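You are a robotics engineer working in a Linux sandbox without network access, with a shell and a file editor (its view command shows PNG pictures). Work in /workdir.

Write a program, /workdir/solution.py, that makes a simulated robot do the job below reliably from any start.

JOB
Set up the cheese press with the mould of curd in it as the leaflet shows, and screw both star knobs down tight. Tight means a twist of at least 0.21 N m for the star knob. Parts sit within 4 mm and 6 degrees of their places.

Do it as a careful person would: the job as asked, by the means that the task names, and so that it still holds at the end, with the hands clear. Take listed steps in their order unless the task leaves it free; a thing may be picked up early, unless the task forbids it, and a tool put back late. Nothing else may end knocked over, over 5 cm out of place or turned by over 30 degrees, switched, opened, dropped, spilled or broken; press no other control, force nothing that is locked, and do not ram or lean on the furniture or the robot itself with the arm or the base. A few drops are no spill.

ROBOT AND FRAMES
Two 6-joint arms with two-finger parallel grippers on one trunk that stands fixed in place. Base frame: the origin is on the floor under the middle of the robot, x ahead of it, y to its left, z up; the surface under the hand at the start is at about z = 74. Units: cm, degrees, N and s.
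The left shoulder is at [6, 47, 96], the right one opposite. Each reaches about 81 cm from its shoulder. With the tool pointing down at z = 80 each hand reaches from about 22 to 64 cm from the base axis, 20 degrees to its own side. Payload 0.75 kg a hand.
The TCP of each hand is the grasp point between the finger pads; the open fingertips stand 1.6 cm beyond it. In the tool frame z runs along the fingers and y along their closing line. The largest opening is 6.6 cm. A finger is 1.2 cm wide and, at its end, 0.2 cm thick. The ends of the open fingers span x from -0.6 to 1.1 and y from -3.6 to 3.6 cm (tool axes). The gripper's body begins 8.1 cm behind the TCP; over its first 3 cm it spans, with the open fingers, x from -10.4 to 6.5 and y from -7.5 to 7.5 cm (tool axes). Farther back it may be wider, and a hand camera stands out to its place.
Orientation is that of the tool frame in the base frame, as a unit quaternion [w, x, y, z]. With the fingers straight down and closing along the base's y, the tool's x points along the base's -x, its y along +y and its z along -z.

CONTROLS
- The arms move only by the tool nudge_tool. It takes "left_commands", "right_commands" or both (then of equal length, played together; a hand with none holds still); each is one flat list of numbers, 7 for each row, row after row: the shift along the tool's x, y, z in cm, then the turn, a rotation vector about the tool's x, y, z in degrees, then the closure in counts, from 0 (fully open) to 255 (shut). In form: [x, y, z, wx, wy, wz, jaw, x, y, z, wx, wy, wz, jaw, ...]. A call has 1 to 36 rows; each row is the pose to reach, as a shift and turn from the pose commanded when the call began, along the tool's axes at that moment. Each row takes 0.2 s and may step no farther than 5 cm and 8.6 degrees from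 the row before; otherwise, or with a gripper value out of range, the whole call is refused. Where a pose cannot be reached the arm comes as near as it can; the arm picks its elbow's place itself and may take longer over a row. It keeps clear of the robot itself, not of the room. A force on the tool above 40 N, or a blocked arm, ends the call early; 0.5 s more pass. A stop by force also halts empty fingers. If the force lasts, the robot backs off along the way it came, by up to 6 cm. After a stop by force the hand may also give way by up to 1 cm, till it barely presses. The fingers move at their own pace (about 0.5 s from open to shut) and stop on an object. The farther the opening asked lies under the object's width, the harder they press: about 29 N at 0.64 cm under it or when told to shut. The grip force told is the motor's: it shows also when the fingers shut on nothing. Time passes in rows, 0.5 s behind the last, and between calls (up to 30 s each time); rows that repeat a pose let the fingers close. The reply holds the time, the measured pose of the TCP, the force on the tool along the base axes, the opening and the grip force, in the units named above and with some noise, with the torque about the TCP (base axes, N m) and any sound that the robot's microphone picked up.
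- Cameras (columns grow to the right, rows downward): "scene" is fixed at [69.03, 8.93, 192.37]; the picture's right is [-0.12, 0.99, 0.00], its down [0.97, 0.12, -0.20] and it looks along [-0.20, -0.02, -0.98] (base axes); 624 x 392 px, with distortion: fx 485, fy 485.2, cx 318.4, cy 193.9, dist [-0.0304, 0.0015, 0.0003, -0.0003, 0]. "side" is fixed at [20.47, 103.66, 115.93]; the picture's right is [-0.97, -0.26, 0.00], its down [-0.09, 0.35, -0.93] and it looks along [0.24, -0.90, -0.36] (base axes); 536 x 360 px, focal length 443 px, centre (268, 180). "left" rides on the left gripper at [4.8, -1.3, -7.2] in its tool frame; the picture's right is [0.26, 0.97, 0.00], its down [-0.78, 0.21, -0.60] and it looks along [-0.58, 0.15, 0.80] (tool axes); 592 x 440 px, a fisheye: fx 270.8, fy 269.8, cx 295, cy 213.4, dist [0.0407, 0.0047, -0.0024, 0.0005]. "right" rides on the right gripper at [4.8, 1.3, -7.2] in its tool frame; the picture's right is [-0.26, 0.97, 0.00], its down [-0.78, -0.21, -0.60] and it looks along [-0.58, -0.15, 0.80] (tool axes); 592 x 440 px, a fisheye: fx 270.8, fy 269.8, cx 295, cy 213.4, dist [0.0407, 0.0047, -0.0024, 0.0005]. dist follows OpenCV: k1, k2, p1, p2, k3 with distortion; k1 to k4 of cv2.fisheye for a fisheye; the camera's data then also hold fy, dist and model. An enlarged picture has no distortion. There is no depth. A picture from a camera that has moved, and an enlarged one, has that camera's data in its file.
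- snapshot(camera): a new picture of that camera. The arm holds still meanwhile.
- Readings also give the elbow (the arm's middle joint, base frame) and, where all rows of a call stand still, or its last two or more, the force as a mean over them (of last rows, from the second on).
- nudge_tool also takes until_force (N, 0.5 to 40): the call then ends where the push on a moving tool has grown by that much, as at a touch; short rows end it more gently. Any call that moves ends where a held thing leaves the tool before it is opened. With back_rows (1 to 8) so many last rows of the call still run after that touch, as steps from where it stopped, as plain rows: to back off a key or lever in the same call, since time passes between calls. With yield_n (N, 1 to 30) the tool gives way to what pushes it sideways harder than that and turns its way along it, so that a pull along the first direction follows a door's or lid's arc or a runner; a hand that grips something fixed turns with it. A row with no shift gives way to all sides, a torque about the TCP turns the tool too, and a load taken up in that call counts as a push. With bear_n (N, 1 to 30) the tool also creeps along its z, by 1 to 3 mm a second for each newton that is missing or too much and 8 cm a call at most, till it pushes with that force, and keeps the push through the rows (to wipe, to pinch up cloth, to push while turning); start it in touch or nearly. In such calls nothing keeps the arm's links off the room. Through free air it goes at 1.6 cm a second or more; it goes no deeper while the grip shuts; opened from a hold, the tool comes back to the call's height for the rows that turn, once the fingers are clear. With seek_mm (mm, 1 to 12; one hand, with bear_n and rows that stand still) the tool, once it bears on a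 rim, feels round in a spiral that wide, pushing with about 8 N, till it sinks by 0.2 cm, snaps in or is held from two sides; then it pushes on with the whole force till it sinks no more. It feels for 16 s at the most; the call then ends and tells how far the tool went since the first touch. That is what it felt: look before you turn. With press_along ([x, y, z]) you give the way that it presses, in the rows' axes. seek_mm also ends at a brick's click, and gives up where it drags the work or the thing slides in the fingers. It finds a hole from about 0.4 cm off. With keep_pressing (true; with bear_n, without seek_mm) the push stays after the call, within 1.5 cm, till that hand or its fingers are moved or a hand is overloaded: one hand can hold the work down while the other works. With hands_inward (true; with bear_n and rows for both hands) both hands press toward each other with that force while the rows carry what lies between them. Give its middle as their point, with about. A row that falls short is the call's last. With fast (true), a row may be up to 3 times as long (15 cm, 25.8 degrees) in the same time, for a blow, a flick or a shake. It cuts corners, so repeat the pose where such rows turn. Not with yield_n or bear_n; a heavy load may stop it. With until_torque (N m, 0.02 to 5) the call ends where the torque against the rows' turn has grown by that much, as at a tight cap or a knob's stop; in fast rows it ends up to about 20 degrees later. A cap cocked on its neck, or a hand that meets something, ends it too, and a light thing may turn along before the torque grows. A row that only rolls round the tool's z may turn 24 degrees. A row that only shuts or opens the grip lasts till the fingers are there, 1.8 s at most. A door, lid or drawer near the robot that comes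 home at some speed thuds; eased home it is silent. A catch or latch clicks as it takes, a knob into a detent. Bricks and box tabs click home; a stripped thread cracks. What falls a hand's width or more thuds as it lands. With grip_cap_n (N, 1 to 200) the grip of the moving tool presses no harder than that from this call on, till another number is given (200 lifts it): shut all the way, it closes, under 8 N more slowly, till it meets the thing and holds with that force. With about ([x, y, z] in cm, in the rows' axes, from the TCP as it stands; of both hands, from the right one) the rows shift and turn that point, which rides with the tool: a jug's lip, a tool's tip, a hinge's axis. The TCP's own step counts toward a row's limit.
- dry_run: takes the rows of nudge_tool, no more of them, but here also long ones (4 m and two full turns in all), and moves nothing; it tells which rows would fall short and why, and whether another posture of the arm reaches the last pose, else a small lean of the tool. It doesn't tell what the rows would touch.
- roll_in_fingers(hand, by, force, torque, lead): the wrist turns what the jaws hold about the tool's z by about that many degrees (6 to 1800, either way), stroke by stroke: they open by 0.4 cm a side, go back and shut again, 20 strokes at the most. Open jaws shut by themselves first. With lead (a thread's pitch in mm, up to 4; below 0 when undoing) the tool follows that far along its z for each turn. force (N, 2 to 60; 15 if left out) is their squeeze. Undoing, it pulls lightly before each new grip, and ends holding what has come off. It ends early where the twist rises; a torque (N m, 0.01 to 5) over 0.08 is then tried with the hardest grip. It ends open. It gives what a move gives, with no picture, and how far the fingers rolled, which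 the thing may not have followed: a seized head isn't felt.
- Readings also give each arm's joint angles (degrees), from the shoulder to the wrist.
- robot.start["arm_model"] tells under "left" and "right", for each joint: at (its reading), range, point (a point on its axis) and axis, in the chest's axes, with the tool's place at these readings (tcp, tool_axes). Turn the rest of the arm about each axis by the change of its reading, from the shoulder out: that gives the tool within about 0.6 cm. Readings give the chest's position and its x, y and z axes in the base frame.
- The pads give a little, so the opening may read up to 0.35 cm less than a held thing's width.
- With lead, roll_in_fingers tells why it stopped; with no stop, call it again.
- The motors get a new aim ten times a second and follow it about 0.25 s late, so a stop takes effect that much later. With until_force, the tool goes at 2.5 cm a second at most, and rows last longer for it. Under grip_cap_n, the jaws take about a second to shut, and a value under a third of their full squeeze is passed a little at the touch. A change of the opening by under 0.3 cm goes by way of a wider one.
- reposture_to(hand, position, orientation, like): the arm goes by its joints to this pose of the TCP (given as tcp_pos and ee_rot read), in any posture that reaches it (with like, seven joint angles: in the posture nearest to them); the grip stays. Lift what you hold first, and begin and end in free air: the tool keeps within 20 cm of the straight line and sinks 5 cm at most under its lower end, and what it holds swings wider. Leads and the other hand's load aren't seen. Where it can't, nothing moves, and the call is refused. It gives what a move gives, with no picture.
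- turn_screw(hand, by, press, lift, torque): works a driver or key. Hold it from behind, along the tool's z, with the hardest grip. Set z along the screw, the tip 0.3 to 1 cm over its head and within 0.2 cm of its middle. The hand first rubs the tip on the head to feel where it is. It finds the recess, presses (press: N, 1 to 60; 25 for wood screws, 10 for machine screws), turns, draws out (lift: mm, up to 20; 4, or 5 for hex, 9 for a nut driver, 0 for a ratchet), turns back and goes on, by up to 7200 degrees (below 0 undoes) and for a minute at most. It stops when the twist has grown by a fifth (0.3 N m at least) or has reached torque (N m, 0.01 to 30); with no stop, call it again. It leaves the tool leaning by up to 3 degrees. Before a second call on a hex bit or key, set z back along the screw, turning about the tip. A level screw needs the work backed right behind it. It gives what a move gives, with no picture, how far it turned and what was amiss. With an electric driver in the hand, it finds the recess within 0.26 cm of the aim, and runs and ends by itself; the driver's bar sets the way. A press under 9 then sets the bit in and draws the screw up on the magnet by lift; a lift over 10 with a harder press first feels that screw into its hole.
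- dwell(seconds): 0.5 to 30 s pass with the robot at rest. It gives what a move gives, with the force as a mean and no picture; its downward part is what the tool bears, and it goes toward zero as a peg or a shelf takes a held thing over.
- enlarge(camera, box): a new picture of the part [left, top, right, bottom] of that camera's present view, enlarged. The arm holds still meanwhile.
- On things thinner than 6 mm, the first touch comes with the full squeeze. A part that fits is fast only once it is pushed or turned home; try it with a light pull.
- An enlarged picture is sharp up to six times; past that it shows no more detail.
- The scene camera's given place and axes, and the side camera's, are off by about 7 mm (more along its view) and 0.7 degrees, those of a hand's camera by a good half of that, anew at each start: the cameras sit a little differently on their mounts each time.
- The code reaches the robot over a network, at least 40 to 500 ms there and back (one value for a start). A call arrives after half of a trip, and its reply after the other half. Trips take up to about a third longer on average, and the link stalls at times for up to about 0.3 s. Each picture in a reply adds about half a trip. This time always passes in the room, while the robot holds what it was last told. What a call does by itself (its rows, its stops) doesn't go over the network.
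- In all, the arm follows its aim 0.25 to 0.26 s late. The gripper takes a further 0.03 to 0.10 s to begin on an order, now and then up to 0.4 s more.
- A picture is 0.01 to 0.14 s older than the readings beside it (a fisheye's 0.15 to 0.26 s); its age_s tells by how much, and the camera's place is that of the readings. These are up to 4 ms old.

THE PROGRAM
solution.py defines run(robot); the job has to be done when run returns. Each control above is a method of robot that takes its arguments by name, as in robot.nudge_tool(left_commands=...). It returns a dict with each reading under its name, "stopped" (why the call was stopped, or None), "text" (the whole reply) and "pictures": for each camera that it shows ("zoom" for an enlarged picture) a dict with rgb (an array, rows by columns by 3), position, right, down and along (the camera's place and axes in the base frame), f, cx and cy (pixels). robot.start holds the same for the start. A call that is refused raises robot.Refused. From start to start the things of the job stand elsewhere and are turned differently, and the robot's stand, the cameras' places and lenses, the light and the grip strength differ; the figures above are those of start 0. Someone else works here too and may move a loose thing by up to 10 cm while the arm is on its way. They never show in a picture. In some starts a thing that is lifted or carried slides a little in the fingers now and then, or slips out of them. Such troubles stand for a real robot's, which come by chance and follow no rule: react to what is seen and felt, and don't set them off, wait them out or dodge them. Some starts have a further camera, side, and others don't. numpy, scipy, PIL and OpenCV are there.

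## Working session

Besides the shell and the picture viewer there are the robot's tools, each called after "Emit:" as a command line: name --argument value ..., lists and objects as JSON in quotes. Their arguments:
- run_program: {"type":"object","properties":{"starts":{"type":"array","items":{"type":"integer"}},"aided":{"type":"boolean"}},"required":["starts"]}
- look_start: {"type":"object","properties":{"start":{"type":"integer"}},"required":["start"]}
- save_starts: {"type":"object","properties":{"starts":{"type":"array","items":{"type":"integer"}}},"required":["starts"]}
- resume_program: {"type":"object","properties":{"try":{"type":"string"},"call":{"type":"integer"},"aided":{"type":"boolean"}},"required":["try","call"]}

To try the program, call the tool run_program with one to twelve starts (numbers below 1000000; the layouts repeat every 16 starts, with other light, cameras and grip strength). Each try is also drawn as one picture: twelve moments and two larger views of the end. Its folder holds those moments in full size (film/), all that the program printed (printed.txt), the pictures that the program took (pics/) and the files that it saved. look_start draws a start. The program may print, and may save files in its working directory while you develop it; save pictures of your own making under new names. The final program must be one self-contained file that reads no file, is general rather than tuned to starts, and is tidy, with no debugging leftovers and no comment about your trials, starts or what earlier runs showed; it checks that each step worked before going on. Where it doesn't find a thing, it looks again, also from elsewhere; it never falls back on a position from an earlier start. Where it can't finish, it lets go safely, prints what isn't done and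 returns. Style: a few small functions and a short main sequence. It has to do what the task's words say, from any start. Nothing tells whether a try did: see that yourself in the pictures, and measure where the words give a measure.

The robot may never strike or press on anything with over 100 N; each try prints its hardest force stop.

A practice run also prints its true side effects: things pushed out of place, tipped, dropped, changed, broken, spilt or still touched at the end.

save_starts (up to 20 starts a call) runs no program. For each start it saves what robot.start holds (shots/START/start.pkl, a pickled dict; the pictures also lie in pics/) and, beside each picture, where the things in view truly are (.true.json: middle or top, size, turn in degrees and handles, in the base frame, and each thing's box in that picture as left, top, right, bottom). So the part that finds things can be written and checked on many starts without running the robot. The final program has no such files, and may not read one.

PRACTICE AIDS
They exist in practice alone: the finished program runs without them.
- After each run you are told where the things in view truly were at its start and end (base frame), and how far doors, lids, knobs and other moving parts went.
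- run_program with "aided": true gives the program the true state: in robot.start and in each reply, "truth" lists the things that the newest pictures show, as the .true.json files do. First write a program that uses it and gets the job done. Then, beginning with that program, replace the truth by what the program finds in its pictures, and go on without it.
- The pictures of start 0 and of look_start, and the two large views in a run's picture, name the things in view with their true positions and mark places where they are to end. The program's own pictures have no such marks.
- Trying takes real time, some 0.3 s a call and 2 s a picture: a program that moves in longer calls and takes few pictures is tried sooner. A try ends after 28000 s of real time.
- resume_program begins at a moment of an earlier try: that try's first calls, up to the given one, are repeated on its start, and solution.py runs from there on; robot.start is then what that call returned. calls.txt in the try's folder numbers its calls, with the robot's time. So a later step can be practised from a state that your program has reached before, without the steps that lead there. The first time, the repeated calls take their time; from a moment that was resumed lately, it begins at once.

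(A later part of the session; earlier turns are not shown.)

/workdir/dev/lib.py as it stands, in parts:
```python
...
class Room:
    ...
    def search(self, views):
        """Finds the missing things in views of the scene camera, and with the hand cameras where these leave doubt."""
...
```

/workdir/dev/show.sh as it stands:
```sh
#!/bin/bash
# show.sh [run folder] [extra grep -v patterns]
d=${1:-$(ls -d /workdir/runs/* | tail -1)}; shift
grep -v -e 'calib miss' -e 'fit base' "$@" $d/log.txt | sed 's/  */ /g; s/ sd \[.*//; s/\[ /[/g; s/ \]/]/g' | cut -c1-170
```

```bash
cd /workdir; dev/show.sh runs/025_start10 -e 'fit spring' | awk '($1>=364 && $1<=376) || ($1>=400 && $1<=404) || ($1>=437 && $1<=448) || ($1>=480 && $1<=509) || ($1>=571 && $1<=584)' | cut -c1-150; echo; dev/show.sh runs/025_start5 | awk '($1>=322 && $1<=358)' | cut -c1-150
```

```text
369 settled [0.04 -0.04 0.34 1.08 -0.48 0.11]
371 moved [0.02 0.11 -0.43 -0.24 -0.18 0.11] F [7.8, 7.8, 2.0]
372 moved [0.01 0.01 0.2 0.01 -0.36 0.06] F [2.2, 1.4, 2.0]
373 moved [-0.02 -0.03 -0.03 -0.13 -0.21 -0.01] F [2.7, 3.0, 6.5]
374 moved [-0.08 -0.03 -0.42 -0.29 0.07 0.24] F [3.4, 4.1, 12.0]
374 LOWER True [0.08 0.03 -0.68] elbow 64.0 F 12.0
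375 jaw 3.2 -> 3.16
376 moved [-0.03 -0.05 -0.07 0.1 0.18 -0.26] F [-7.4, -6.8, -3.3]
401 settled [-0.05 0.03 0.27 0.68 -0.28 0.15]
403 moved [-0.1 -0.14 -1.21 -1.02 0.56 0.12] F [8.5, 11.5, 1.1]
403 LOWER False [0.1 0.14 3.26] elbow 63.2 F 1.1
404 moved [-0.1 0.11 -0.29 -0.09 0.34 0.24] F [-0.9, -0.5, -2.5]
445 settled [-0.08 0.11 -0.49 -0.23 -0.03 0.03]
447 moved [-0.06 -0.3 -0.87 -0.99 0.54 0.19] F [13.0, 15.5, 0.2]
447 LOWER False [0.06 0.3 2.92] elbow 62.8 F 0.2
448 moved [-0.13 0.03 -0.12 -0.34 0.19 -0.07] F [-0.4, -0.9, -4.1]
484 settled [-0.01 -0.02 0.08 0.55 -0.23 0.23]
486 moved [-0.13 -0.24 -0.9 -0.69 0.51 0.19] F [8.8, 12.3, 0.5]
486 LOWER False [0.13 0.24 2.95] elbow 62.1 F 0.5
487 moved [-0.02 0.09 -0.12 -0.23 0.34 0.15] F [-1.6, -0.1, -3.3]
492 settled [-0.01 -0.01 -0.24 0.11 0.22 -0.03]
494 moved [-0.08 -0.24 -0.8 -1.06 0.38 0.55] F [10.1, 11.3, 1.9]
494 LOWER False [0.08 0.24 2.85] elbow 62.9 F 1.9
495 moved [-0.2 -0.07 0.15 0.1 0.37 0.15] F [-2.0, -0.6, -3.7]
506 settled [-0.04 0.09 0.45 0.34 -0.14 0.16]
508 moved [-0.09 -0.28 -0.61 -0.69 0.45 0.13] F [11.7, 12.0, 0.7]
508 LOWER False [0.09 0.28 2.66] elbow 62.3 F 0.7
509 moved [-0.05 0.01 -0.13 -0.33 0.24 -0.09] F [-0.1, 0.0, -3.8]
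578 settled [-0.02 -0.05 -0.7 -1.19 0.05 -0.03]
580 moved [-0.06 -0.07 -0.46 -0.24 0.25 -0.12] F [12.0, 15.0, -1.1]
581 moved [-0.08 -0.06 -0.13 0.19 0.2 -0.18] F [4.3, 5.1, 3.5]
582 moved [-0.1 -0.06 -0.28 0.08 0.48 -0.27] F [4.7, 6.4, 5.2]
583 moved [-0.16 -0.02 -0.74 -0.12 0.82 -0.17] F [5.0, 5.1, 6.5]
583 LOWER True [0.16 0.02 -0.36] elbow 60.0 F 6.5
584 jaw 3.2 -> 3.18

324 fit cross bar match 0.83 n 176 moved [-0.14 -0.34 0. 0. 0. -0.04]
324 fit cross bar match 0.83 n 176 moved [-0.14 -0.34 0. 0. 0. -0.03]
325 moved [-0.01 0.02 0.14 0.2 -0.19 -0.05] F [0.4, 1.1, 1.3]
325 settled [-0.01 0.02 0.14 0.2 -0.19 -0.05]
326 moved [-0.01 0.05 0.08 0.11 -0.14 0.06] F [0.2, 0.3, 2.6]
326 settled [-0.01 0.05 0.08 0.11 -0.14 0.06]
327 jaw 0 -> 3.94
328 moved [-0.19 0.04 -0.06 0.04 0.07 0.14] F [0.4, -0.8, -4.6]
330 fit cross bar match 0.82 n 165 moved [-0.23 0.01 0.1 -0.38 -0.7 0.22]
330 fit cross bar match 0.82 n 165 moved [-0.28 0.01 0.11 -0.33 -0.79 0.24]
332 PRESS 0.67 440 True [-0. -0. 0. 0. 0. 0.]
334 fit cross bar match 0.85 n 165 moved [-0.17 0. 0.09 -0.28 -0.58 0.24]
334 fit cross bar match 0.84 n 165 moved [-0.21 0. 0.09 -0.27 -0.63 0.26]
335 moved [0.15 0.06 0.03 0.08 -0.26 0.13] F [8.1, 6.8, 0.8]
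337 fit cross bar match 0.84 n 164 moved [-0.15 0.01 0.11 -0.3 -0.42 0.16]
337 fit cross bar match 0.84 n 161 moved [-0.19 0.01 0.11 -0.36 -0.46 0.17]
339 settled [0.01 -0.06 -0.42 -0.39 0.38 0.03]
341 moved [-0.08 -0.19 -1.33 -0.94 0.82 -0.31] F [4.9, 5.3, 5.9]
341 LOWER False [0.08 0.19 5.73] elbow 57.0 F 5.9
342 moved [-0.04 0.04 1.85 1.16 -1.31 0.43] F [-8.3, -6.6, -19.4]
344 fit cross bar match 0.38 n 159 moved [0.03 0.04 -0.17 0.34 5.43 -0.74]
344 fit cross bar match 0.82 n 148 moved [-0.13 0.02 0.1 -0.19 9.79 -0.21]
345 moved [-0.21 0.06 1.59 1. -0.89 0.78] F [-6.9, -5.8, -20.0]
354 settled [-0.13 0.08 0.65 0.2 0.18 0.31]
355 LOWER False [0.06 -0.11 6.5] elbow 33.9 F 2.5
356 moved [0.03 -0.2 0.12 0.04 0.09 -0.57] F [-4.8, -6.6, -5.6]
358 fit cross bar match 0.38 n 157 moved [0.07 -0.1 -0.3 -0.22 3.88 -0.44]
358 fit cross bar match 0.84 n 154 moved [-0.16 0. -0.91 0.55 5.01 -0.32]
358 TROUBLE a pose is out of reach
```

```bash
cd /workdir; python3 - <<'E'
import glob,re,collections
for f in sorted(glob.glob('runs/02[125]_*/log.txt')):
    out=[];cur=None
    for l in open(f):
        if ' PLAN ' in l:
            cur=[re.search(r'PLAN (.*?) \[',l).group(1).split()[-1][:4],re.search(r'lean (\S+)',l).group(1)[:2],[]]; out.append(cur)
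        if 'LOWER' in l and cur:
            m=re.search(r'LOWER (\w+) \[(.*)\].* F (\S+)',l); cur[2].append('%.1f/%.0f'%(float(m.group(2).split()[2]),float(m.group(3))) if m.group(1)=='False' else '+')
    print(f.split('/')[1],' | '.join('%s@%s '%(a,b)+' '.join(c) for a,b,c in out if len(c)>2 or len(c)==2 and c[0]!='+'))
E
```

```text
021_start1 
021_start10 foll@15 1.7/8 + | spri@50 1.4/6 + | wash@50 1.5/4 1.5/7 +
021_start12 bar@0. 6.8/12 6.8/10 +
021_start13 spri@45 4.7/6 4.8/6 4.7/6 4.7/6 4.8/7 4.7/3 4.7/5 4.7/5 2.8/-1 +
021_start14 bar@20 6.6/9 6.8/12 6.7/9 + | spri@35 4.7/3 4.4/1 4.7/3 4.5/3 4.7/3 4.6/5 + | spri@15 4.5/-0 + | wash@35 1.5/8 +
021_start15 bar@0. 6.8/11 6.8/9 6.7/7 6.7/10 6.7/8 6.8/11 6.8/11 6.8/12 6.8/8 6.7/9 6.8/5 6.7/9 + | bar@0. 6.8/11 6.7/8 6.7/10 6.7/9 6.7/9 6.8/12 6.8/10 6.7/10 6.8/6 6.8/8 6.8/6 6.7/8 + | bar@0. 6.8/11 6.8/8 6.7/10 6.7/10 6.7/4 6.8/5 6.8/11 6.7/9 6.7/6 6.7/5 6.7/5 6.7/8 + | bar@0. 6.7/13 6.7/15 6.7/11 6.7/13 6.7/15 6.8/12 6.7/8 6.7/11 6.7/5 6.7/4 6.8/7 6.7/13 + | bar@0. 6.8/8 6.7/8 6.8/12 6.7/11 6.8/11 6.7/13 6.8/11 6.7/10 6.7/4 6.8/7 6.8/12 6.7/9 + | bar@0. 6.8/10 5.0/3 1.0/18 + | bar@0. 6.7/12 1.2/19
021_start6 
021_start9 bar@5. 6.8/14 +
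022_start32 spri@45 2.6/6 +
022_start33 spri@30 4.6/4 +
022_start34 spri@30 2.9/1 +
022_start35 
022_start36 
022_start37 bar@0. 6.8/10 6.9/4 6.8/12 7.0/11 + | spri@30 2.6/2 1.1/3 +
022_start39 bar@0. 6.6/2 + | wash@40 1.1/5 +
022_start40 bloc@30 3.2/8 +
022_start41 wash@15 0.9/3 + | wash@50 1.5/7 1.7/5 1.6/4 1.4/4 1.7/5 1.7/6 1.6/4 1.6/7 1.6/8 1.7/6 +
022_start43 
022_start46 spri@35 2.8/6 + | wash@35 1.6/7 +
022_start47 
025_start0 
025_start10 spri@50 3.3/1 4.4/5 4.5/7 4.7/8 2.9/0 4.7/8 4.5/7 4.6/5 3.0/0 2.9/2 2.7/1 4.6/4 + | wash@10 1.4/6 +
025_start13 
025_start2 bloc@35 3.1/12 3.3/10 3.2/11 3.2/13 3.3/11 3.2/10 3.0/9 3.3/11 3.2/10 3.2/12 3.0/9 3.1/10 + | bloc@35 3.2/9 3.3/8 3.2/10 3.2/9 3.2/12 3.1/8 3.1/6 3.2/9 3.2/13 3.2/14 3.2/11 3.2/8 + | bloc@35 3.2/8 3.2/9 3.3/10 3.3/10 3.2/8 3.3/9 3.3/10 3.3/11 3.3/12 3.2/12 3.2/13 3.1/11 -0.1/2 | spri@40 4.6/12 +
025_start5 bar@0. 5.7/6 6.5/2 +
025_start8 spri@40 2.7/1 4.6/5 3.0/2 4.1/-0 2.6/2 4.7/6 4.6/2 4.8/7 +
```

```bash
cd /workdir; ls; ls src dev data; wc -l src/*; cat src/j_skills.py
```

```text
__pycache__
data
dev
pics
runs
shots
solution.py
src
start0
data:
fallen
hand
parts
set
solution_024.py
src_021
src_022
src_024
sv0
sv1
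sv10
sv11
sv12
sv2
sv3
sv4
sv5
sv6
sv7
sv8
sv9

dev:
an1.py
an2.py
an3.py
an_joint.py
an_tau.py
base0.py
basefit.py
basefit2.py
build.py
cam0.py
dset.py
ed.py
fits.py
fset.py
kin.py
lib.py
loc0.py
mkset.py
mont.py
ov2.py
peaks.py
probe.py
rec.py
show.sh
slips.py
st.py
stack.py
standchk.py
t_base.py
t_col.py
t_col2.py
t_dims.py
t_fall.py
t_fall2.py
t_find.py
t_find2.py
t_finger.py
t_knob.py
t_look.py
t_miss.py
t_parts.py
t_parts2.py
t_plan.py
t_plan2.py
t_plan3.py
t_rank.py
t_rank_show.py
t_reach.py
t_search.py
t_search_show.py
t_spring.py
t_stand.py
t_top.py
t_top2.py
t_top3.py
t_vis.py
t_washer.py
t_washer2.py
t_x.py
tools.py
tr.py
wall.py
x_a.py
x_b.py
x_c.py
x_d.py
x_drop.py
x_e.py
x_fall.py
x_survey.py

src:
a_geometry.py
b_shapes.py
c_parts.py
d_vision.py
e_table.py
f_survey.py
g_arm.py
h_room.py
i_plan.py
j_skills.py
k_screw.py
l_main.py
   89 src/a_geometry.py
  103 src/b_shapes.py
  171 src/c_parts.py
  162 src/d_vision.py
  132 src/e_table.py
  144 src/f_survey.py
  247 src/g_arm.py
  214 src/h_room.py
  232 src/i_plan.py
  170 src/j_skills.py
   68 src/k_screw.py
   61 src/l_main.py
 1793 total
# ---------------------------------------------------------------- handling

NUDGES = [(0, 0), (-0.14, 0), (0, 0.14), (0, -0.14), (0.14, 0), (-0.17, 0.2), (-0.17, -0.2), (-0.3, 0),
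          (0.15, 0.22), (0.15, -0.22), (0.3, 0), (0, 0)]


def lift(arm, height):
    arm.move(shift(z=height) @ arm.pose, 0.5)


def reach_around(arm, goal):
    """Lowers the open fingers to a pose; where that is at the table, they feel for it."""
    arm.move(shift(z=2.2) @ goal, 0.5)
    arm.settle(shift(z=2.2) @ goal, level=0.15, height=0.5)
    arm.move(goal, 0.3)
    arm.settle(goal, level=0.1)
    if tip_height(goal) < 0.25:
        arm.move(shift(z=-0.5) @ goal, 0.2, free=False)
    if norm(arm.miss(goal)[:3]) > 0.8:
        raise Trouble("the fingers did not get around a part")


def sight(room, plan):
    """Brings the open hand over a thing and measures it; tells whether it is about as the plan has it."""
    arm, thing, axis = plan.arm, plan.thing, plan.thing.pose[:3, 2]
    arm.open_to(opening(plan.thick))
    room.travel(arm, shift(z=plan.origin.rise) @ thing.pose @ plan.grip)
    near = room.measure(arm, room.look(arm), thing, thing.spread(0.35, 2), thing.spread(1.0, 6))
    return near and norm(thing.pose[:3, 2] - axis) < 0.07


def pick(room, plan):
    """Takes a thing from where it rests and measures how it lies in the fingers."""
    arm, thing = plan.arm, plan.thing
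    reach_around(arm, thing.pose @ plan.grip)
    grip = inv(arm.pose) @ thing.pose
    arm.open_to(0)
    arm.load = Load(thing, shift(y=(inv(plan.grip) - grip)[1, 3]) @ grip, plan.thick, Seat(thing.pose, thing.entry))
    if not arm.holding:
        raise Trouble(f"the {thing.name} is not in the fingers")
    lift(arm, plan.origin.rise)
    room.watch(arm, False)


def lower(arm, seat):
    """Lowers the load step by step from just over its guides until it rests; tells whether that is at its seat."""
    height = lambda: (arm.pose @ arm.load.grip - seat.pose)[2, 3]
    for step, goal in enumerate([*np.arange(seat.entry - 1.2, 0.3, -1.5), -0.5, -1.1, -1.7]):
        if step == 0 and arm.at_shoulder_height:
            arm.dip(height() - goal)
        else:
            arm.move(shift(z=goal) @ seat.pose @ inv(arm.load.grip), 0.2, free=False)
        if height() > goal + (0.55 if goal > 0 else 0.3) or not arm.holding:
            break
    return height() < 0.55 and arm.holding


def catch_thread(arm, seat):
    """Presses a knob onto its rod, gives it a first turn and pulls at it lightly; tells whether it is fast."""
    grip = arm.load.grip
    if lower(arm, seat):
        start = shift(z=-0.6) @ upright(arm.pose @ grip)
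        arm.follow(arm.calibration.inverse(start @ turn("z", np.linspace(0, -2 * SWINGS[0], 31)) @ inv(grip)), 0.6, False)
    height = arm.pose[2, 3]
    arm.dip(-1.5)
    note("PULL", height, arm.pose[2, 3] - height, arm.reply[arm.side + "_contact_force"])
    if arm.pose[2, 3] > height + 0.3 or not arm.holding:
        return False
    arm.dip(0.1)
    return True


def let_go(arm, seat):
    """Opens the fingers and draws them up from a thing at a seat."""
    thing = arm.load.thing
    arm.open_to(opening(arm.load.thick))
    arm.load, thing.pose, thing.entry = None, seat.pose.copy(), seat.entry
    lift(arm, seat.rise)


def sits(room, arm, thing, seat):
    """Looks whether a thing sits in its seat in the press; if not, its pose is the one that is seen."""
    room.measure(arm, room.look(arm, True), thing, [0.12, 0.12, 0.12, 0.7, 0.7, 1], [0.5, 0.5, 0.8, 4, 4, 3],
                 possible=lambda place: place[2, 3] > seat.pose[2, 3] - 0.25)
    miss = inv(seat.pose) @ thing.pose
    thing.seated = bool(norm(miss[:2, 3]) < 0.5 and miss[2, 3] < 0.6 and slant(miss) < 6)
    if thing.seated:
        thing.pose = seat.turned(heading(miss)).pose
    return thing.seated


def inspect(room, thing, seat):
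    """Looks again, from up to three sides, whether a thing sits in its seat; forgets it if it is not seen there."""
    for _ in range(3):
        ways = takings(room, thing)
        for way in ways:
            way.costs += RANDOM.uniform(0, 30, way.costs.shape)
        plan = cheapest(ways)
        with suppress(Trouble):
            if plan.cost < np.inf:
                plan.arm.open_to(opening(plan.thick))
                room.travel(plan.arm, shift(z=plan.seat.rise) @ thing.pose @ plan.grip)
                return sits(room, plan.arm, thing, seat)
    room.things.remove(thing)
    raise Trouble(f"the {thing.name} is not seen in the press")


def put(room, arm, seat):
    """Sets the held thing into a seat, trying a little beside it where it sticks."""
    load, at_press = arm.load, bool(seat.carrier)
    thing, aim = load.thing, lambda height: shift(z=height) @ seat.pose @ inv(load.grip)
    enter = catch_thread if at_press and thing.name == "star knob" else lower
    room.travel(arm, aim(seat.rise))
    if at_press and room.follow_press(arm):
        raise Trouble("the press was moved")
    room.watch(arm, at_press)
    load.over = seat
    outward = np.degrees(np.arctan2(*(seat.pose[:2, 3] - arm.linkage.shoulder[:2])[::-1]))
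    for nudge in NUDGES:
        arm.move(aim(seat.entry + 0.9), 0.4)
        room.watch(arm, at_press)
        offset = carry(turn("z", outward), np.r_[nudge, 0] - [0.04, 0, 0])
        arm.settle(pose(offset) @ aim(seat.entry + 0.9), load.grip, 0.06 if at_press else 0.2, 0.5)
        if enter(arm, seat):
            break
    else:
        raise Trouble(f"the {thing.name} does not go down to its place")
    let_go(arm, seat.turned(heading(inv(seat.pose) @ arm.pose @ load.grip)))
    if not at_press:
        thing.pose[2, 3] = rest_height(thing.kind, thing.pose[:3, 3], room.things)
    elif enter is catch_thread:
        thing.seated = True
    else:
        sits(room, arm, thing, seat)


def put_back(room, arm):
    """Sets the held thing down where it came from or on a free spot, else on what lies under it."""
    load = arm.load
    aim = lambda seat, height: shift(z=height) @ seat.pose @ inv(load.grip)

    def within_reach(seat):
        joints = arm.calibration.inverse(aim(seat, [0.3, seat.rise]))
        return slack(joints).min() > -3 and leeway(arm, joints, opening(load.thick), room.obstacles(arm)).min() > 0

    spots = [spot.turned(spin) for spot in free_spots(room, load.thing) for spin in range(0, 360, 60)]
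    for seat in itertools.islice(filter(within_reach, [load.origin] * (load.origin.entry == 0) + spots), 4):
        with suppress(Trouble):
            room.travel(arm, aim(seat, seat.rise))
            break
    else:
        here = arm.pose @ load.grip
        seat = Seat(shift(z=TABLE - here[2, 3]) @ here, here[2, 3] - TABLE)
    lower(arm, seat)
    let_go(arm, Seat(arm.pose @ load.grip))


def empty_hands(room):
    """Puts back what is still held and opens the fingers."""
    for arm in room.arms:
        if arm.holding:
            put_back(room, arm)
        if arm.load:
            load, arm.load = arm.load, None
            load.thing.pose, load.thing.entry = load.over.pose, load.over.entry
            arm.open_to(opening(load.thick))
        elif arm.jaw == 255:
            arm.open_to(opening(arm.width))
```

```bash
cd /workdir; cat src/l_main.py; cat src/k_screw.py
```

```text
# ---------------------------------------------------------------- the job

# The leaflet's steps: the part, its places along the base, the height of its foot, and how far above that it meets its guides.
RODS = (-ROD_SPAN, ROD_SPAN)
STEPS = [("whey pan", [0], 3.1, 1.3), ("draining grid", [0], 3.5, 2.1), ("mould", [0], 4.3, 3.5),
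         ("follower", [0], 9.3, 2.1), ("pressing block", [0], 10.1, 3.3), ("cross bar", [0], 15.75, 7.1),
         ("spring", RODS, 17.75, 4.75), ("washer", RODS, 20.95, 1.55), ("star knob", RODS, 22.05, 0.45)]


def persist(room, step, *arguments):
    """Repeats a step until it has worked; after any trouble it first empties the hands and looks around anew."""
    trouble = None
    for _ in range(14):
        try:
            if trouble and room.base:
                empty_hands(room)
                room.survey()
            trouble = None
            if step(room, *arguments):
                return
        except (Trouble, room.robot.Refused) as error:
            note("TROUBLE", error)
            trouble = error
    raise trouble or Trouble("a part did not come to sit in its place")


def assemble(room, name, seat, later):
    """Makes the next move toward filling a seat; tells whether a part sits there now."""
    if any(inspect(room, thing, seat) for thing in room.loose() if thing.entry):
        return True
    plan = plan_move(room, name, seat, later)
    if sight(room, plan):
        pick(room, plan)
        put(room, plan.arm, plan.seat.turned(plan.swing))
    return plan.thing.seated


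def unfinished(room):
    parts = Counter({name: len(places) for name, places, _, _ in STEPS}) - Counter(t.name for t in room.things if t.seated)
    return [f"the {name} is not in place" for name in parts.elements()] + ["the star knobs are not screwed tight"]


def run(robot):
    room = Room(robot)
    try:
        persist(room, Room.explore)
        note("STEP", "ready", room)
        for name, places, height, entry in STEPS:
            seats = [Seat(shift(x, 0, height), entry, room.base) for x in places]
            for seat in seats:
                persist(room, assemble, name, seat, seats[-1])
                note("STEP", name, room)
        persist(room, tighten)
        print("The press is set up and both star knobs are tight.")
    except (Trouble, robot.Refused) as trouble:
        print(f"Stopped, as {trouble}. Not done: {'; '.join(unfinished(room))}.")
    with suppress(Trouble, robot.Refused):
        empty_hands(room)
    for arm in room.arms:
        with suppress(Trouble, robot.Refused):
            room.park(arm)
# ---------------------------------------------------------------- screwing

PITCH = 0.125
TIGHT = 0.45
TOUCHING = TABLE + 21.5


def stance(room, knob):
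    """The arm and the grip from which a knob is best turned, with strokes as long as they come easily."""
    seat = Seat(pose(knob.pose[:3, 3]), 0.5)
    plans = [Plan(Visits(room.obstacles(), arm, knob, seat, SPINS[:4], swing)) for arm in room.arms for swing in SWINGS]
    plan = min(plans, key=lambda plan: plan.cost - 0.15 * plan.swing)
    if np.isinf(plan.cost):
        raise Trouble("a star knob is out of reach")
    return plan


def draw_up(arm, knob, angle):
    """Turns a gripped knob on in small steps, by this angle at most; tells whether its twist at rest shows it tight."""
    axis = arm.reading @ inv(arm.pose) @ knob.pose
    for _ in range(int(angle / 2.5)):
        arm.send(np.array([axis @ turn("z", -2.5) @ inv(axis) @ arm.command] * 2))
        note("PROBE", heading(arm.pose @ DOWN), heading(arm.command @ DOWN), arm.twist, arm.width, arm.reply[arm.side + "_contact_force"])
        if arm.twist > TIGHT:
            return True
    return False


def screw(room, knob):
    """Turns a knob by strokes down to its washer, or from there by most of a turn; tells whether it has come tight."""
    plan, angle = stance(room, knob), max(300, 360 * (knob.pose[2, 3] - TOUCHING) / PITCH)
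    arm, middle, turned = plan.arm, heading(plan.seat.pose), 0.0
    aim = lambda spin: pose(knob.pose[:3, 3]) @ turn("z", middle + spin) @ plan.grip
    spin = lambda: wrap(heading(arm.pose @ inv(plan.grip)) - middle)
    flats = lambda: plan.swing - (plan.swing + middle - heading(knob.pose)) % 60
    swing = lambda to, *more, **options: arm.follow(arm.calibration.inverse(aim(np.linspace(spin(), to, 31))), *more, **options)
    arm.open_to(opening(plan.thick))
    room.travel(arm, shift(z=3) @ aim(flats()))
    room.measure(arm, room.look(arm, True), knob, [0.03, 0.03, 0.03, 0, 0, 4], [0.03, 0.03, 0.1, 0, 0, 15])
    reach_around(arm, aim(flats()))
    tight = False
    while turned < angle and not tight:
        if turned:
            swing(flats())
            arm.settle(aim(flats()), inv(plan.grip), level=0.2, height=0.35)
        arm.open_to(0)
        if not swing(-plan.swing, 0.9 if knob.pose[2, 3] > TOUCHING + 0.15 else 0.6, False, until_torque=0.3):
            tight = draw_up(arm, knob, min(spin() + plan.swing, 40))
        step = max(flats() - spin(), 0.1)
        note("STROKE", arm.side, 180 - slant(plan.grip), plan.swing, step, knob.pose[2, 3] - TABLE, arm.width, arm.twist, arm.joints[2], arm.miss(aim(spin()), inv(plan.grip))[:3])
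        knob.pose, turned = shift(z=-PITCH * step / 360) @ knob.pose @ turn("z", -step), turned + step
        arm.open_to(opening(plan.thick))
    lift(arm, 3)
    if tight and knob.pose[2, 3] > TOUCHING + 0.3:
        raise Trouble("a star knob jams before it is down")
    return tight


def tighten(room):
    """Screws the knobs down in turn, so that the bar stays level, until both have proved tight twice running."""
    proofs = 0
    for _ in range(8):
        proofs = proofs + 1 if all([screw(room, knob) for knob in room.named("star knob")]) else 0
        if proofs == 2:
            return True
    raise Trouble("the star knobs do not come tight")
```

```bash
cd /workdir; cat src/g_arm.py; cat src/h_room.py
```

```text
# ---------------------------------------------------------------- the arms

UPPER_ARM, ELBOW_OFFSET, FOREARM = 30.0, 6.0, 30.0
LOWEST = np.array([-170, -100, 24, -168, 16, -170])
HIGHEST = np.array([170, 70, 160, 168, 122, 170])
OPEN = 6.6


def tool(place, yaw, lean=0):
    """A pose of the tool that points down and leans its tip out along yaw."""
    return pose(place) @ turn("z", yaw) @ turn("y", -np.asarray(lean)) @ DOWN


def slack(joints):
    """How far the joints stay from their limits, and the wrist from lying straight."""
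    return np.minimum(joints - LOWEST, HIGHEST - joints).min(-1)


class Linkage:
    """The kinematics of one arm as drawn."""

    def __init__(self, shoulder):
        self.shoulder = np.asarray(shoulder)
        self.mirror = np.array([1, 0, 0, 1, 0, 1]) * (-np.sign(shoulder[1]) - 1) + 1

    def frames(self, joints):
        """The poses of the elbow, whose x runs along the forearm, and of the tool."""
        q = np.moveaxis(joints * self.mirror, -1, 0)
        elbow = (pose(self.shoulder) @ turn("z", q[0]) @ turn("y", q[1])
                 @ shift(ELBOW_OFFSET, 0, UPPER_ARM) @ turn("y", q[2] - 90))
        wrist = elbow @ shift(FOREARM) @ turn("x", q[3]) @ turn("y", q[4]) @ turn("x", q[5])
        return elbow, wrist @ turn("y", 90) @ shift(z=HAND)

    def forward(self, joints):
        return self.frames(joints)[1]

    def inverse(self, T):
        x, y, z = np.moveaxis(T[..., :3, 3] - HAND * T[..., :3, 2] - self.shoulder, -1, 0)
        reach, upper = np.sqrt(x * x + y * y + z * z), np.hypot(UPPER_ARM, ELBOW_OFFSET)
        angle = lambda y, x: np.degrees(np.arctan2(y, x))
        corner = lambda a, b: np.degrees(np.arccos(np.clip((a * a + reach ** 2 - b * b) / (2 * a * reach), -1, 1)))
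        yaw, rise = angle(y, x), angle(z, np.hypot(x, y))
        lift = 90 - rise - corner(upper, FOREARM) - angle(ELBOW_OFFSET, UPPER_ARM)
        pitch = corner(FOREARM, upper) - rise
        H = turn("y", -pitch) @ turn("z", -yaw) @ T @ turn("y", -90)
        wrist = (angle(H[..., 1, 0], -H[..., 2, 0]), angle(np.hypot(H[..., 1, 0], H[..., 2, 0]), H[..., 0, 0]),
                 angle(H[..., 0, 1], H[..., 0, 2]))
        return np.stack([yaw, lift, pitch + 90 - lift, *wrist], -1) * self.mirror

    def lead(self, joints, way):
        """How far the commands must run ahead of joints that move this way, for friction and weight."""
        elbow, T = self.frames(joints + np.r_[np.zeros((1, 6)), np.eye(6)])
        height = (elbow @ [8.6, 0, 0, 1.22] + T @ [-1.3, 0, -6.8, 0.65])[:, 2]
        load = 5.6 * (height[0] - height[1:])
        friction = np.array([0.16, 0.0, 0.2, 0.22, 0.22, 0.2]) + abs(load) * [0, 0.185, 0.12, 0.1, 0.1, 0]
        return way * friction - load * [0, 0.22, 0.09, 0.2, 0.2, 0]


class Calibration:
    """Learns from located pictures where the tool truly is for given joint readings."""
    SPREAD = np.r_[[1.5] * 3, [0.7, 0.7, 1.0], [3.0] * 6, [0.1] * 3, [0.3] * 3]

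    def __init__(self, linkage):
        self.linkage, self.errors = linkage, np.zeros(18)
        self.joints, self.poses, self.noise = np.zeros((0, 6)), np.zeros((0, 4, 4)), np.zeros((0, 6))
        self.weights = np.zeros((0, 6))

    def rigid(self, joints, errors):
        return self.stand(errors) @ self.linkage.forward(joints + errors[6:12]) @ motion(errors[12:])

    @staticmethod
    def stand(errors):
        return shift(45, 0, TABLE) @ motion(errors[:6]) @ shift(-45, 0, -TABLE)

    def likeness(self, joints):
        return np.exp(-0.5 * ((joints[..., None, :] - self.joints) ** 2).sum(-1) / 30 ** 2)

    def add(self, joints, T, noise):
        self.joints, self.poses, self.noise = [np.r_[old[-59:], [new]] for old, new in
                                               zip((self.joints, self.poses, self.noise), (joints, T, noise))]
        misses = lambda errors: between(self.rigid(self.joints, errors), self.poses)
        local = np.array([0.1] * 3 + [0.2] * 3)
        costs = lambda errors: np.r_[(misses(errors) / np.hypot(self.noise, local)).ravel(), errors / self.SPREAD]
        self.errors = least_squares(costs, self.errors, loss="soft_l1", max_nfev=6).x
        age = 1 - 0.5 ** np.arange(len(self.joints))[::-1, None]
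        noise = (self.noise / local) ** 2 + 0.6 * age
        self.weights = np.stack([np.linalg.solve(self.likeness(self.joints) + np.diag(n), m)
                                 for n, m in zip(noise.T, misses(self.errors).T)], 1)

    def forward(self, joints):
        return self.rigid(joints, self.errors) @ motion(self.likeness(joints) @ self.weights)

    def frames(self, joints):
        return self.stand(self.errors) @ self.linkage.frames(joints + self.errors[6:12])[0], self.forward(joints)

    def rough_inverse(self, T):
        return self.linkage.inverse(inv(self.stand(self.errors)) @ T @ inv(motion(self.errors[12:]))) - self.errors[6:12]

    def inverse(self, T):
        return self.rough_inverse(T @ motion(-self.likeness(self.rough_inverse(T)) @ self.weights))


def spaced(poses, pace):
    """Picks rows out of a dense way of poses, setting out and ending gently."""
    steps = between(poses[:-1], poses[1:])
    way = np.r_[0, np.cumsum(np.maximum(norm(steps[:, :3], axis=1) / 4.2, norm(steps[:, 3:], axis=1) / 7.5))]
    count = int(way[-1] / pace + 0.8) + 1
    speeds = np.minimum(1, 0.55 + 0.45 * np.minimum(np.arange(count), np.arange(count)[::-1]))
    return np.interp(np.cumsum(speeds) / speeds.sum() * way[-1], way + 1e-9 * np.arange(len(way)), np.arange(len(way)))


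class Load:
    """A held thing: its pose in the tool as it was taken and as last seen, the seat it came from and the one it is over."""

    def __init__(self, thing, grip, thick, origin):
        self.thing, self.taken, self.grip, self.thick = thing, grip, grip, thick
        self.origin = self.over = origin


class Arm:
    """One arm, moved in true poses."""

    def __init__(self, robot, side):
        self.robot, self.side = robot, side
        self.linkage = Linkage(np.add(robot.start["arm_model"][side]["point"][1], robot.start["chest position"]))
        self.calibration = Calibration(self.linkage)
        self.read(robot.start)
        self.command, self.jaw = None, 0.0
        self.mount = inv(self.reading) @ View(robot.start["pictures"][side]).pose
        self.trim, self.load = np.zeros((2, 6)), None

    def read(self, reply):
        w, x, y, z = reply[self.side + "_ee_rot"]
        self.reading = pose(reply[self.side + "_tcp_pos"], Rotation.from_quat([x, y, z, w]).as_matrix())
        self.joints = np.delete(reply[self.side + "_joint angles"], 2)
        self.width, self.twist = reply[self.side + "_width"], reply[self.side + "_moment"][2]
        self.reply = reply

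    @property
    def pose(self):
        return self.calibration.forward(self.joints)

    @property
    def at_shoulder_height(self):
        return abs(self.pose[2, 3] - self.linkage.shoulder[2] - 2) < 4.5

    @property
    def holding(self):
        return bool(self.load) and 0.5 * self.load.thick - 0.03 < self.width < self.load.thick + 0.6

    def send(self, commands, **options):
        """Plays commanded poses as rows; tells whether they ran to their end."""
        for first in range(0, len(commands), 36):
            rows = between(self.command, commands[first:first + 36])
            rows = np.c_[rows, np.full(len(rows), self.jaw)].ravel().tolist()
            self.read(self.robot.nudge_tool(**{self.side + "_commands": rows}, **options))
            self.command = commands[first:first + 36][-1]
            if self.reply["stopped"]:
                self.anchor()
                return False
        return True

    def rest(self):
        self.send(np.array([self.command] * 2))

    def open_to(self, width):
        self.jaw = float(np.clip(255 * (1 - width / OPEN), 0, 255))
        self.rest()

    def dip(self, depth):
        """Sinks by the shoulder alone, straight down at the shoulder's height, while friction holds the other joints."""
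        way, start = np.array([0, np.sign(depth), 0, 0, 0, 0]), self.linkage.inverse(self.command)
        angle = np.degrees(depth / norm(self.pose[:2, 3] - self.linkage.shoulder[:2]))
        goal = np.where(way, self.joints + angle + self.linkage.lead(self.joints, way) + self.trim[int(depth < 0)], start)
        goal[1] = (max if depth > 0 else min)(goal[1], start[1] + angle / 2)
        self.send(self.linkage.forward(np.r_[np.linspace(start, goal, int(abs(depth)) + 4)[1:], [goal]]))

    def anchor(self):
        """Makes the commanded pose known: it is the one that keeps the arm where it is."""
        T = self.linkage.forward(self.joints + self.linkage.lead(self.joints, 0))
        x, y, z, w = Rotation.from_matrix(T[:3, :3]).as_quat().tolist()
        self.read(self.robot.reposture_to(hand=self.side, position=T[:3, 3].tolist(), orientation=[w, x, y, z],
                                          like=np.insert(self.joints, 2, 0).tolist()))
        self.command = T

    def follow(self, path, pace=1.0, free=True, rest=1, **options):
        """Moves along a dense path of joint angles, with commands that make up for friction."""
        path = np.r_[[self.joints], path]
        index = spaced(self.linkage.forward(path), pace)
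        path = np.stack([np.interp(np.r_[0, index], np.arange(len(path)), column) for column in path.T], 1)
        lead, commands = self.linkage.inverse(self.command) - self.joints, []
        for k in range(1, len(path)):
            change = path[min(k + 1, len(path) - 1)] - path[k - 1] if len(path) > 4 else path[-1] - path[0]
            moving, way = abs(change) > 0.07, np.sign(change)
            trim = np.where(way > 0, *self.trim)
            lead = np.where(moving, self.linkage.lead(path[k], way) + trim, lead)
            commands.append(path[k] + lead)
        commands = fill_in(self.command, self.linkage.forward(np.array(commands + commands[-1:] * rest)))
        if not self.send(commands, **options):
            return False
        if free:
            miss = np.clip(path[-1] - self.joints, -0.6, 0.6) * moving
            self.trim = np.clip(self.trim + 0.3 * miss * [way > 0, way < 0], -1, 1)
        return True

    def line(self, goal, start=None):
        """The joint angles along the straight way to a pose."""
        start = self.pose if start is None else start
        step = between(start, goal)
        count = int(max(norm(step[:3]), norm(step[3:]) / 2)) + 2
        return self.calibration.inverse(start @ motion(np.linspace(0, 1, count)[1:, None] * step))

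    def move(self, goal, pace=1.0, **options):
        path = self.line(goal)
        if slack(path).min() < -6:
            raise Trouble("a pose is out of reach")
        return self.follow(path, pace, **options)

    def miss(self, goal, point=np.eye(4)):
        """The shift and turn, along the base axes, that a point of the tool lacks to the goal."""
        here, there = self.pose @ point, goal @ point
        return as_step(pose(there[:3, 3] - here[:3, 3], there[:3, :3] @ here[:3, :3].T))

    def settle(self, goal, point=np.eye(4), level=0.07, height=0.25):
        """Takes out what friction has left of the way to a pose; asks for less when that takes long."""
        for ease in np.maximum(np.arange(-1, 11) / 3, 1):
            miss, pivot = self.miss(goal, point), pose((self.command @ point)[:3, 3])
            if norm(miss[3:]) > 2.5 * ease or abs(miss[2]) > height * ease and not self.at_shoulder_height:
                self.move(goal, 0.5, free=False)
            elif abs(miss[2]) > height * ease:
                self.dip(-miss[2])
            elif norm(miss[:2]) > level * ease or abs(miss[5]) > 6 * level * ease:
                self.send(np.array([pivot @ motion(miss * [0.9, 0.9, 0, 0, 0, 0.9]) @ inv(pivot) @ self.command] * 2))
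            else:
                return


def fill_in(start, poses):
    """Adds poses wherever a step is too long for one row."""
    result = []
    for before, after in zip([start, *poses], poses):
        step = between(before, after)
        count = int(max(norm(step[:3]) / 4.9, norm(step[3:]) / 8.4)) + 1
        result += [before @ motion(step * (k + 1) / count) for k in range(count)]
    return np.array(result)


# ---------------------------------------------------------------- the room

WANTED = ["leaflet", "peg board", "draining grid", "follower", "whey pan", "cross bar", "mould", "pressing block",
          "star knob", "star knob", "washer", "washer", "spring", "spring"]
LOOKOUTS = [(36, 40, 108, 30, -10), (40, 15, 108, -80, 0), (62, 25, 106, -15, 25)]


def refit(thing, views, others, narrow, wide, frame=None, possible=lambda place: True):
    """Fits a thing near its pose, or farther off if it fits clearly better there; also tells whether it is near."""
    fit = lambda spin, spread: Fit([(thing.shape, thing.pose @ turn("z", spin))], spread,
                                   thing.middle if frame is None else frame, views, others)
    near, far = fit(0, narrow), [fit(spin, wide) for spin in ((0, -20, 20) if thing.kind.period == 60 else (0,))]
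    best = max([near] + [one for one in far if one.match > near.match + 0.08 and possible(one.pose)], key=lambda one: one.match)
    return best, best is near


class Room:
    """The arms, the things around them, and the looks that keep their poses known."""

    def __init__(self, robot):
        self.robot, self.things, self.stand = robot, [], Thing(KINDS["stand"], shift(z=TABLE))
        self.arms = [Arm(robot, side) for side in ("left", "right")]
        self.scene = View(robot.start["pictures"]["scene"])
        self.base = self.map = None
        for arm in self.arms:
            self.fit_mount(arm)

    def explore(self):
        """Draws the arms aside, maps the table, finds the things on it and learns the errors of the arms."""
        for arm in self.arms:
            arm.anchor()
            arm.dip(min(-1, arm.pose[2, 3] - 107))
            self.park(arm)
        views = self.tiles()
        self.level_scene(self.find_base(views), views)
        self.map = TableMap(views)
        self.search(views)
        self.stand.pose = Calibration.stand(np.mean([arm.calibration.errors for arm in self.arms], 0)) @ shift(z=TABLE)
        return True

    def named(self, name):
        return [thing for thing in self.things if thing.name == name]

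    def loose(self):
        return [thing for thing in self.things if len(thing.kind.holds) and not thing.seated]

    def missing(self):
        return list((Counter(WANTED) - Counter(thing.name for thing in self.things)).elements())

    def obstacles(self, arm=None):
        held = arm and arm.load and arm.load.thing
        return [thing for thing in self.things if thing is not held] + [self.stand]

    def zoom(self, camera, view, points):
        return View(self.robot.enlarge(camera=camera, box=view.frame(points))["pictures"]["zoom"], like=view)

    def tiles(self):
        """Enlarged pictures of the scene camera that cover the work top."""
        xs, ys = np.linspace(18, 84, 3), np.linspace(-64, 66, 4)
        return [self.zoom("scene", self.scene, np.array([[x, y, TABLE] for x in xs[i:i + 2] for y in ys[j:j + 2]]))
                for i in range(2) for j in range(3)]

    def find_base(self, views):
        """The base as the scene camera's views show it, or else as a hand camera does."""
        base = likeliest([Survey(views)], KINDS["base"], [], LIKELY)
        for arm in self.arms:
            if not base:
                self.map = TableMap(views)
                base = likeliest(self.look_around(arm), KINDS["base"], [], LIKELY)
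                arm.calibration = Calibration(arm.linkage)
        if not base:
            raise Trouble("the base of the press was not found")
        return base

    def level_scene(self, base, views):
        """Corrects the scene camera's pose so that the base stands upright on the table."""
        close = self.zoom("scene", self.scene, carry(base.pose, BASE.points))
        fit = Fit([(BASE, base.pose)], [0.3, 0.3, 1, 0.8, 0.8, 0.5], base.pose, [close] + views)
        base.pose = shift(*fit.pose[:2, 3], TABLE) @ turn("z", heading(fit.pose))
        for view in views + [self.scene]:
            view.pose = base.pose @ inv(fit.pose) @ view.pose
        self.base, self.things = base, [base]

    def follow_press(self, arm):
        """Looks past an arm with the scene camera whether the press has been moved, and where to; tells whether it has."""
        base, (elbow, hand) = self.base, arm.calibration.frames(arm.joints)
        others = self.hiding(arm, [base]) + [(palm_shape(round(arm.width, 1), arm.side), hand, 1), (FOREARM_SHAPE, elbow, 1)]
        spreads = base.spread(0.03, 0.1), base.spread(0.6, 2)
        fit, unmoved = refit(base, [self.zoom("scene", self.scene, carry(base.pose, BASE.points))], others, *spreads)
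        if fit.match < 0.45:
            views = self.tiles()
            found = likeliest([Survey(views)], base.kind, [], LIKELY)
            other = found and refit(found, views, others, *spreads)[0]
            if other and other.match > fit.match + 0.15:
                fit, unmoved = other, False
        change = fit.pose @ inv(base.pose)
        note("PRESS", fit.match, fit.count, unmoved, between(base.pose, fit.pose))
        if unmoved or fit.match < 0.45 or norm(between(base.pose, fit.pose) * [1, 1, 0, 0, 0, 0.2]) < 0.25:
            return False
        for thing in self.things:
            thing.pose = change @ thing.pose if thing.seated or thing.entry else thing.pose
        return True

    def recognise(self, surveys, least):
        for name in self.missing():
            self.things += filter(None, [likeliest(surveys, KINDS[name], self.things, least)])

    def search(self, views):
        """Finds the missing things in views of the scene camera, and with the hand cameras where these leave doubt."""
        surveys = [Survey(views)]
        self.recognise(surveys, SURE)
        for arm in self.arms:
            if self.missing() or not len(arm.calibration.joints):
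                surveys += self.look_around(arm)
        self.recognise(surveys, LIKELY)

    def survey(self):
        """Finds anew all things that are not in the press."""
        for arm in self.arms:
            self.park(arm)
        self.follow_press(self.arms[0])
        self.things = [thing for thing in self.things if thing.seated or thing.entry]
        self.search(self.tiles())

    def look_around(self, arm):
        """Surveys the table from a few postures high over it, which also teach the errors of the arm."""
        k, surveys = np.sign(arm.linkage.shoulder[1]), []
        for x, y, z, yaw, lean in LOOKOUTS:
            self.travel(arm, tool((x, k * y, z), k * yaw, lean))
            surveys.append(Survey([self.look(arm)]))
        self.park(arm)
        return surveys

    def fit_mount(self, arm):
        """Finds from its picture of the fingers where a hand camera truly sits."""
        view = View(self.robot.start["pictures"][arm.side])
        fit = Fit([(finger_shape(arm.width), arm.reading)], [0.3, 0.3, 0.3, 0, 0, 0], arm.reading, [view])
        arm.mount = inv(fit.pose) @ view.pose

    def travel(self, arm, goal):
        for other in self.arms:
            if other is not arm:
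                self.park(other)
        self.go(arm, arm.calibration.inverse(goal))

    def go(self, arm, joints):
        if abs(joints - arm.joints).max() > 3:
            path = route(arm, joints, round(arm.width + 0.1, 1), self.obstacles(arm), arm.load)
            if not arm.follow(path, 0.7 if arm.load else 0.9):
                raise Trouble("the arm was stopped on its way")

    def park(self, arm):
        k = np.sign(arm.linkage.shoulder[1])
        self.go(arm, arm.linkage.inverse(tool((30, k * 70, 108), k * 44)))

    def hiding(self, arm, things):
        """What, near a hand, may hide these things from a camera."""
        if arm.load and arm.load.thing not in things:
            arm.load.thing.pose = arm.pose @ arm.load.grip
        near = lambda thing: min(norm(thing.pose[:2, 3] - T[:2, 3]) for T in (arm.pose, things[0].pose)) < 25 + thing.kind.radius
        others = screens([thing for thing in self.things if thing not in things and near(thing)], 0.1)
        return others + [(finger_shape(round(arm.width, 1)), arm.pose, 0.1)]

    def look(self, arm, at_press=False):
        """Takes a picture with the hand camera and learns from it where the hand truly is."""
        arm.rest()
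        view = View(self.robot.snapshot(camera=arm.side)["pictures"][arm.side])
        view.pose = arm.pose @ arm.mount
        known = len(arm.calibration.joints) > 2
        covariance = self.map.locate(view, rough=False) if known else None
        if covariance is None:
            covariance = self.map.locate(view, rough=True)
        if at_press:
            covariance = self.fit_press(arm, view, np.diag([0.3] * 3 + [0.6] * 3) ** 2 if covariance is None else covariance)
        if covariance is not None:
            noise = np.sqrt(np.diag(covariance).reshape(2, 3).mean(1)).repeat(3) + ([0.01] * 3 + [0.03] * 3)
            arm.calibration.add(arm.joints, view.pose @ inv(arm.mount), noise)
        view.pose = arm.pose @ arm.mount
        return view

    def fit_press(self, arm, view, covariance):
        """Refines the pose of a view by what it shows of the base; gives its new covariance."""
        spread = 2 * covariance + np.diag([0.05] * 3 + [0.03] * 3) ** 2
        fit = Fit([(BASE, self.base.pose)], spread, pose(view.pose[:3, 3]), [view], self.hiding(arm, [self.base]))
        view.pose = inv(fit.change) @ view.pose
        return fit.covariance

    def close_up(self, arm, view, thing):
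        """An enlarged part of the view if the thing is small, else the view."""
        points = carry(thing.pose, thing.shape.points)
        if thing.kind.radius > 3 or not view.shows(view.project(points)).all():
            return view
        return self.zoom(arm.side, view, np.r_[points + 0.4, points - 0.4])

    def measure(self, arm, view, thing, *spreads, **options):
        """Corrects the pose of a thing by a view of the hand camera; tells whether it was nearly right."""
        fit, near = refit(thing, [self.close_up(arm, view, thing)], self.hiding(arm, [thing]), *spreads, **options)
        if fit.match < 0.42:
            raise Trouble(f"the {thing.name} is not seen where it should be")
        thing.pose = fit.pose
        return near

    def watch(self, arm, at_press):
        """Checks that the load is still held, and measures how it lies in the fingers."""
        load, view = arm.load, self.look(arm, at_press)
        if not arm.holding:
            raise Trouble(f"the {load.thing.name} is not in the fingers")
        load.thing.pose, pads = arm.pose @ load.taken, upright(arm.pose @ shift(PAD_X, 0, TIP / 2) @ DOWN)
        pinched = lambda place: clearance(finger_shape(round(arm.width, 1)), arm.pose[None], load.thing.shape, place, 1) < 0.15
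        firm = self.measure(arm, view, load.thing, [0.12, 0.08, 0.2, 1, 2, 1], [0.4, 0.1, 0.5, 2, 7, 2], frame=pads, possible=pinched)
        load.grip = inv(arm.pose) @ load.thing.pose
        load.taken = load.taken if firm else load.grip
```

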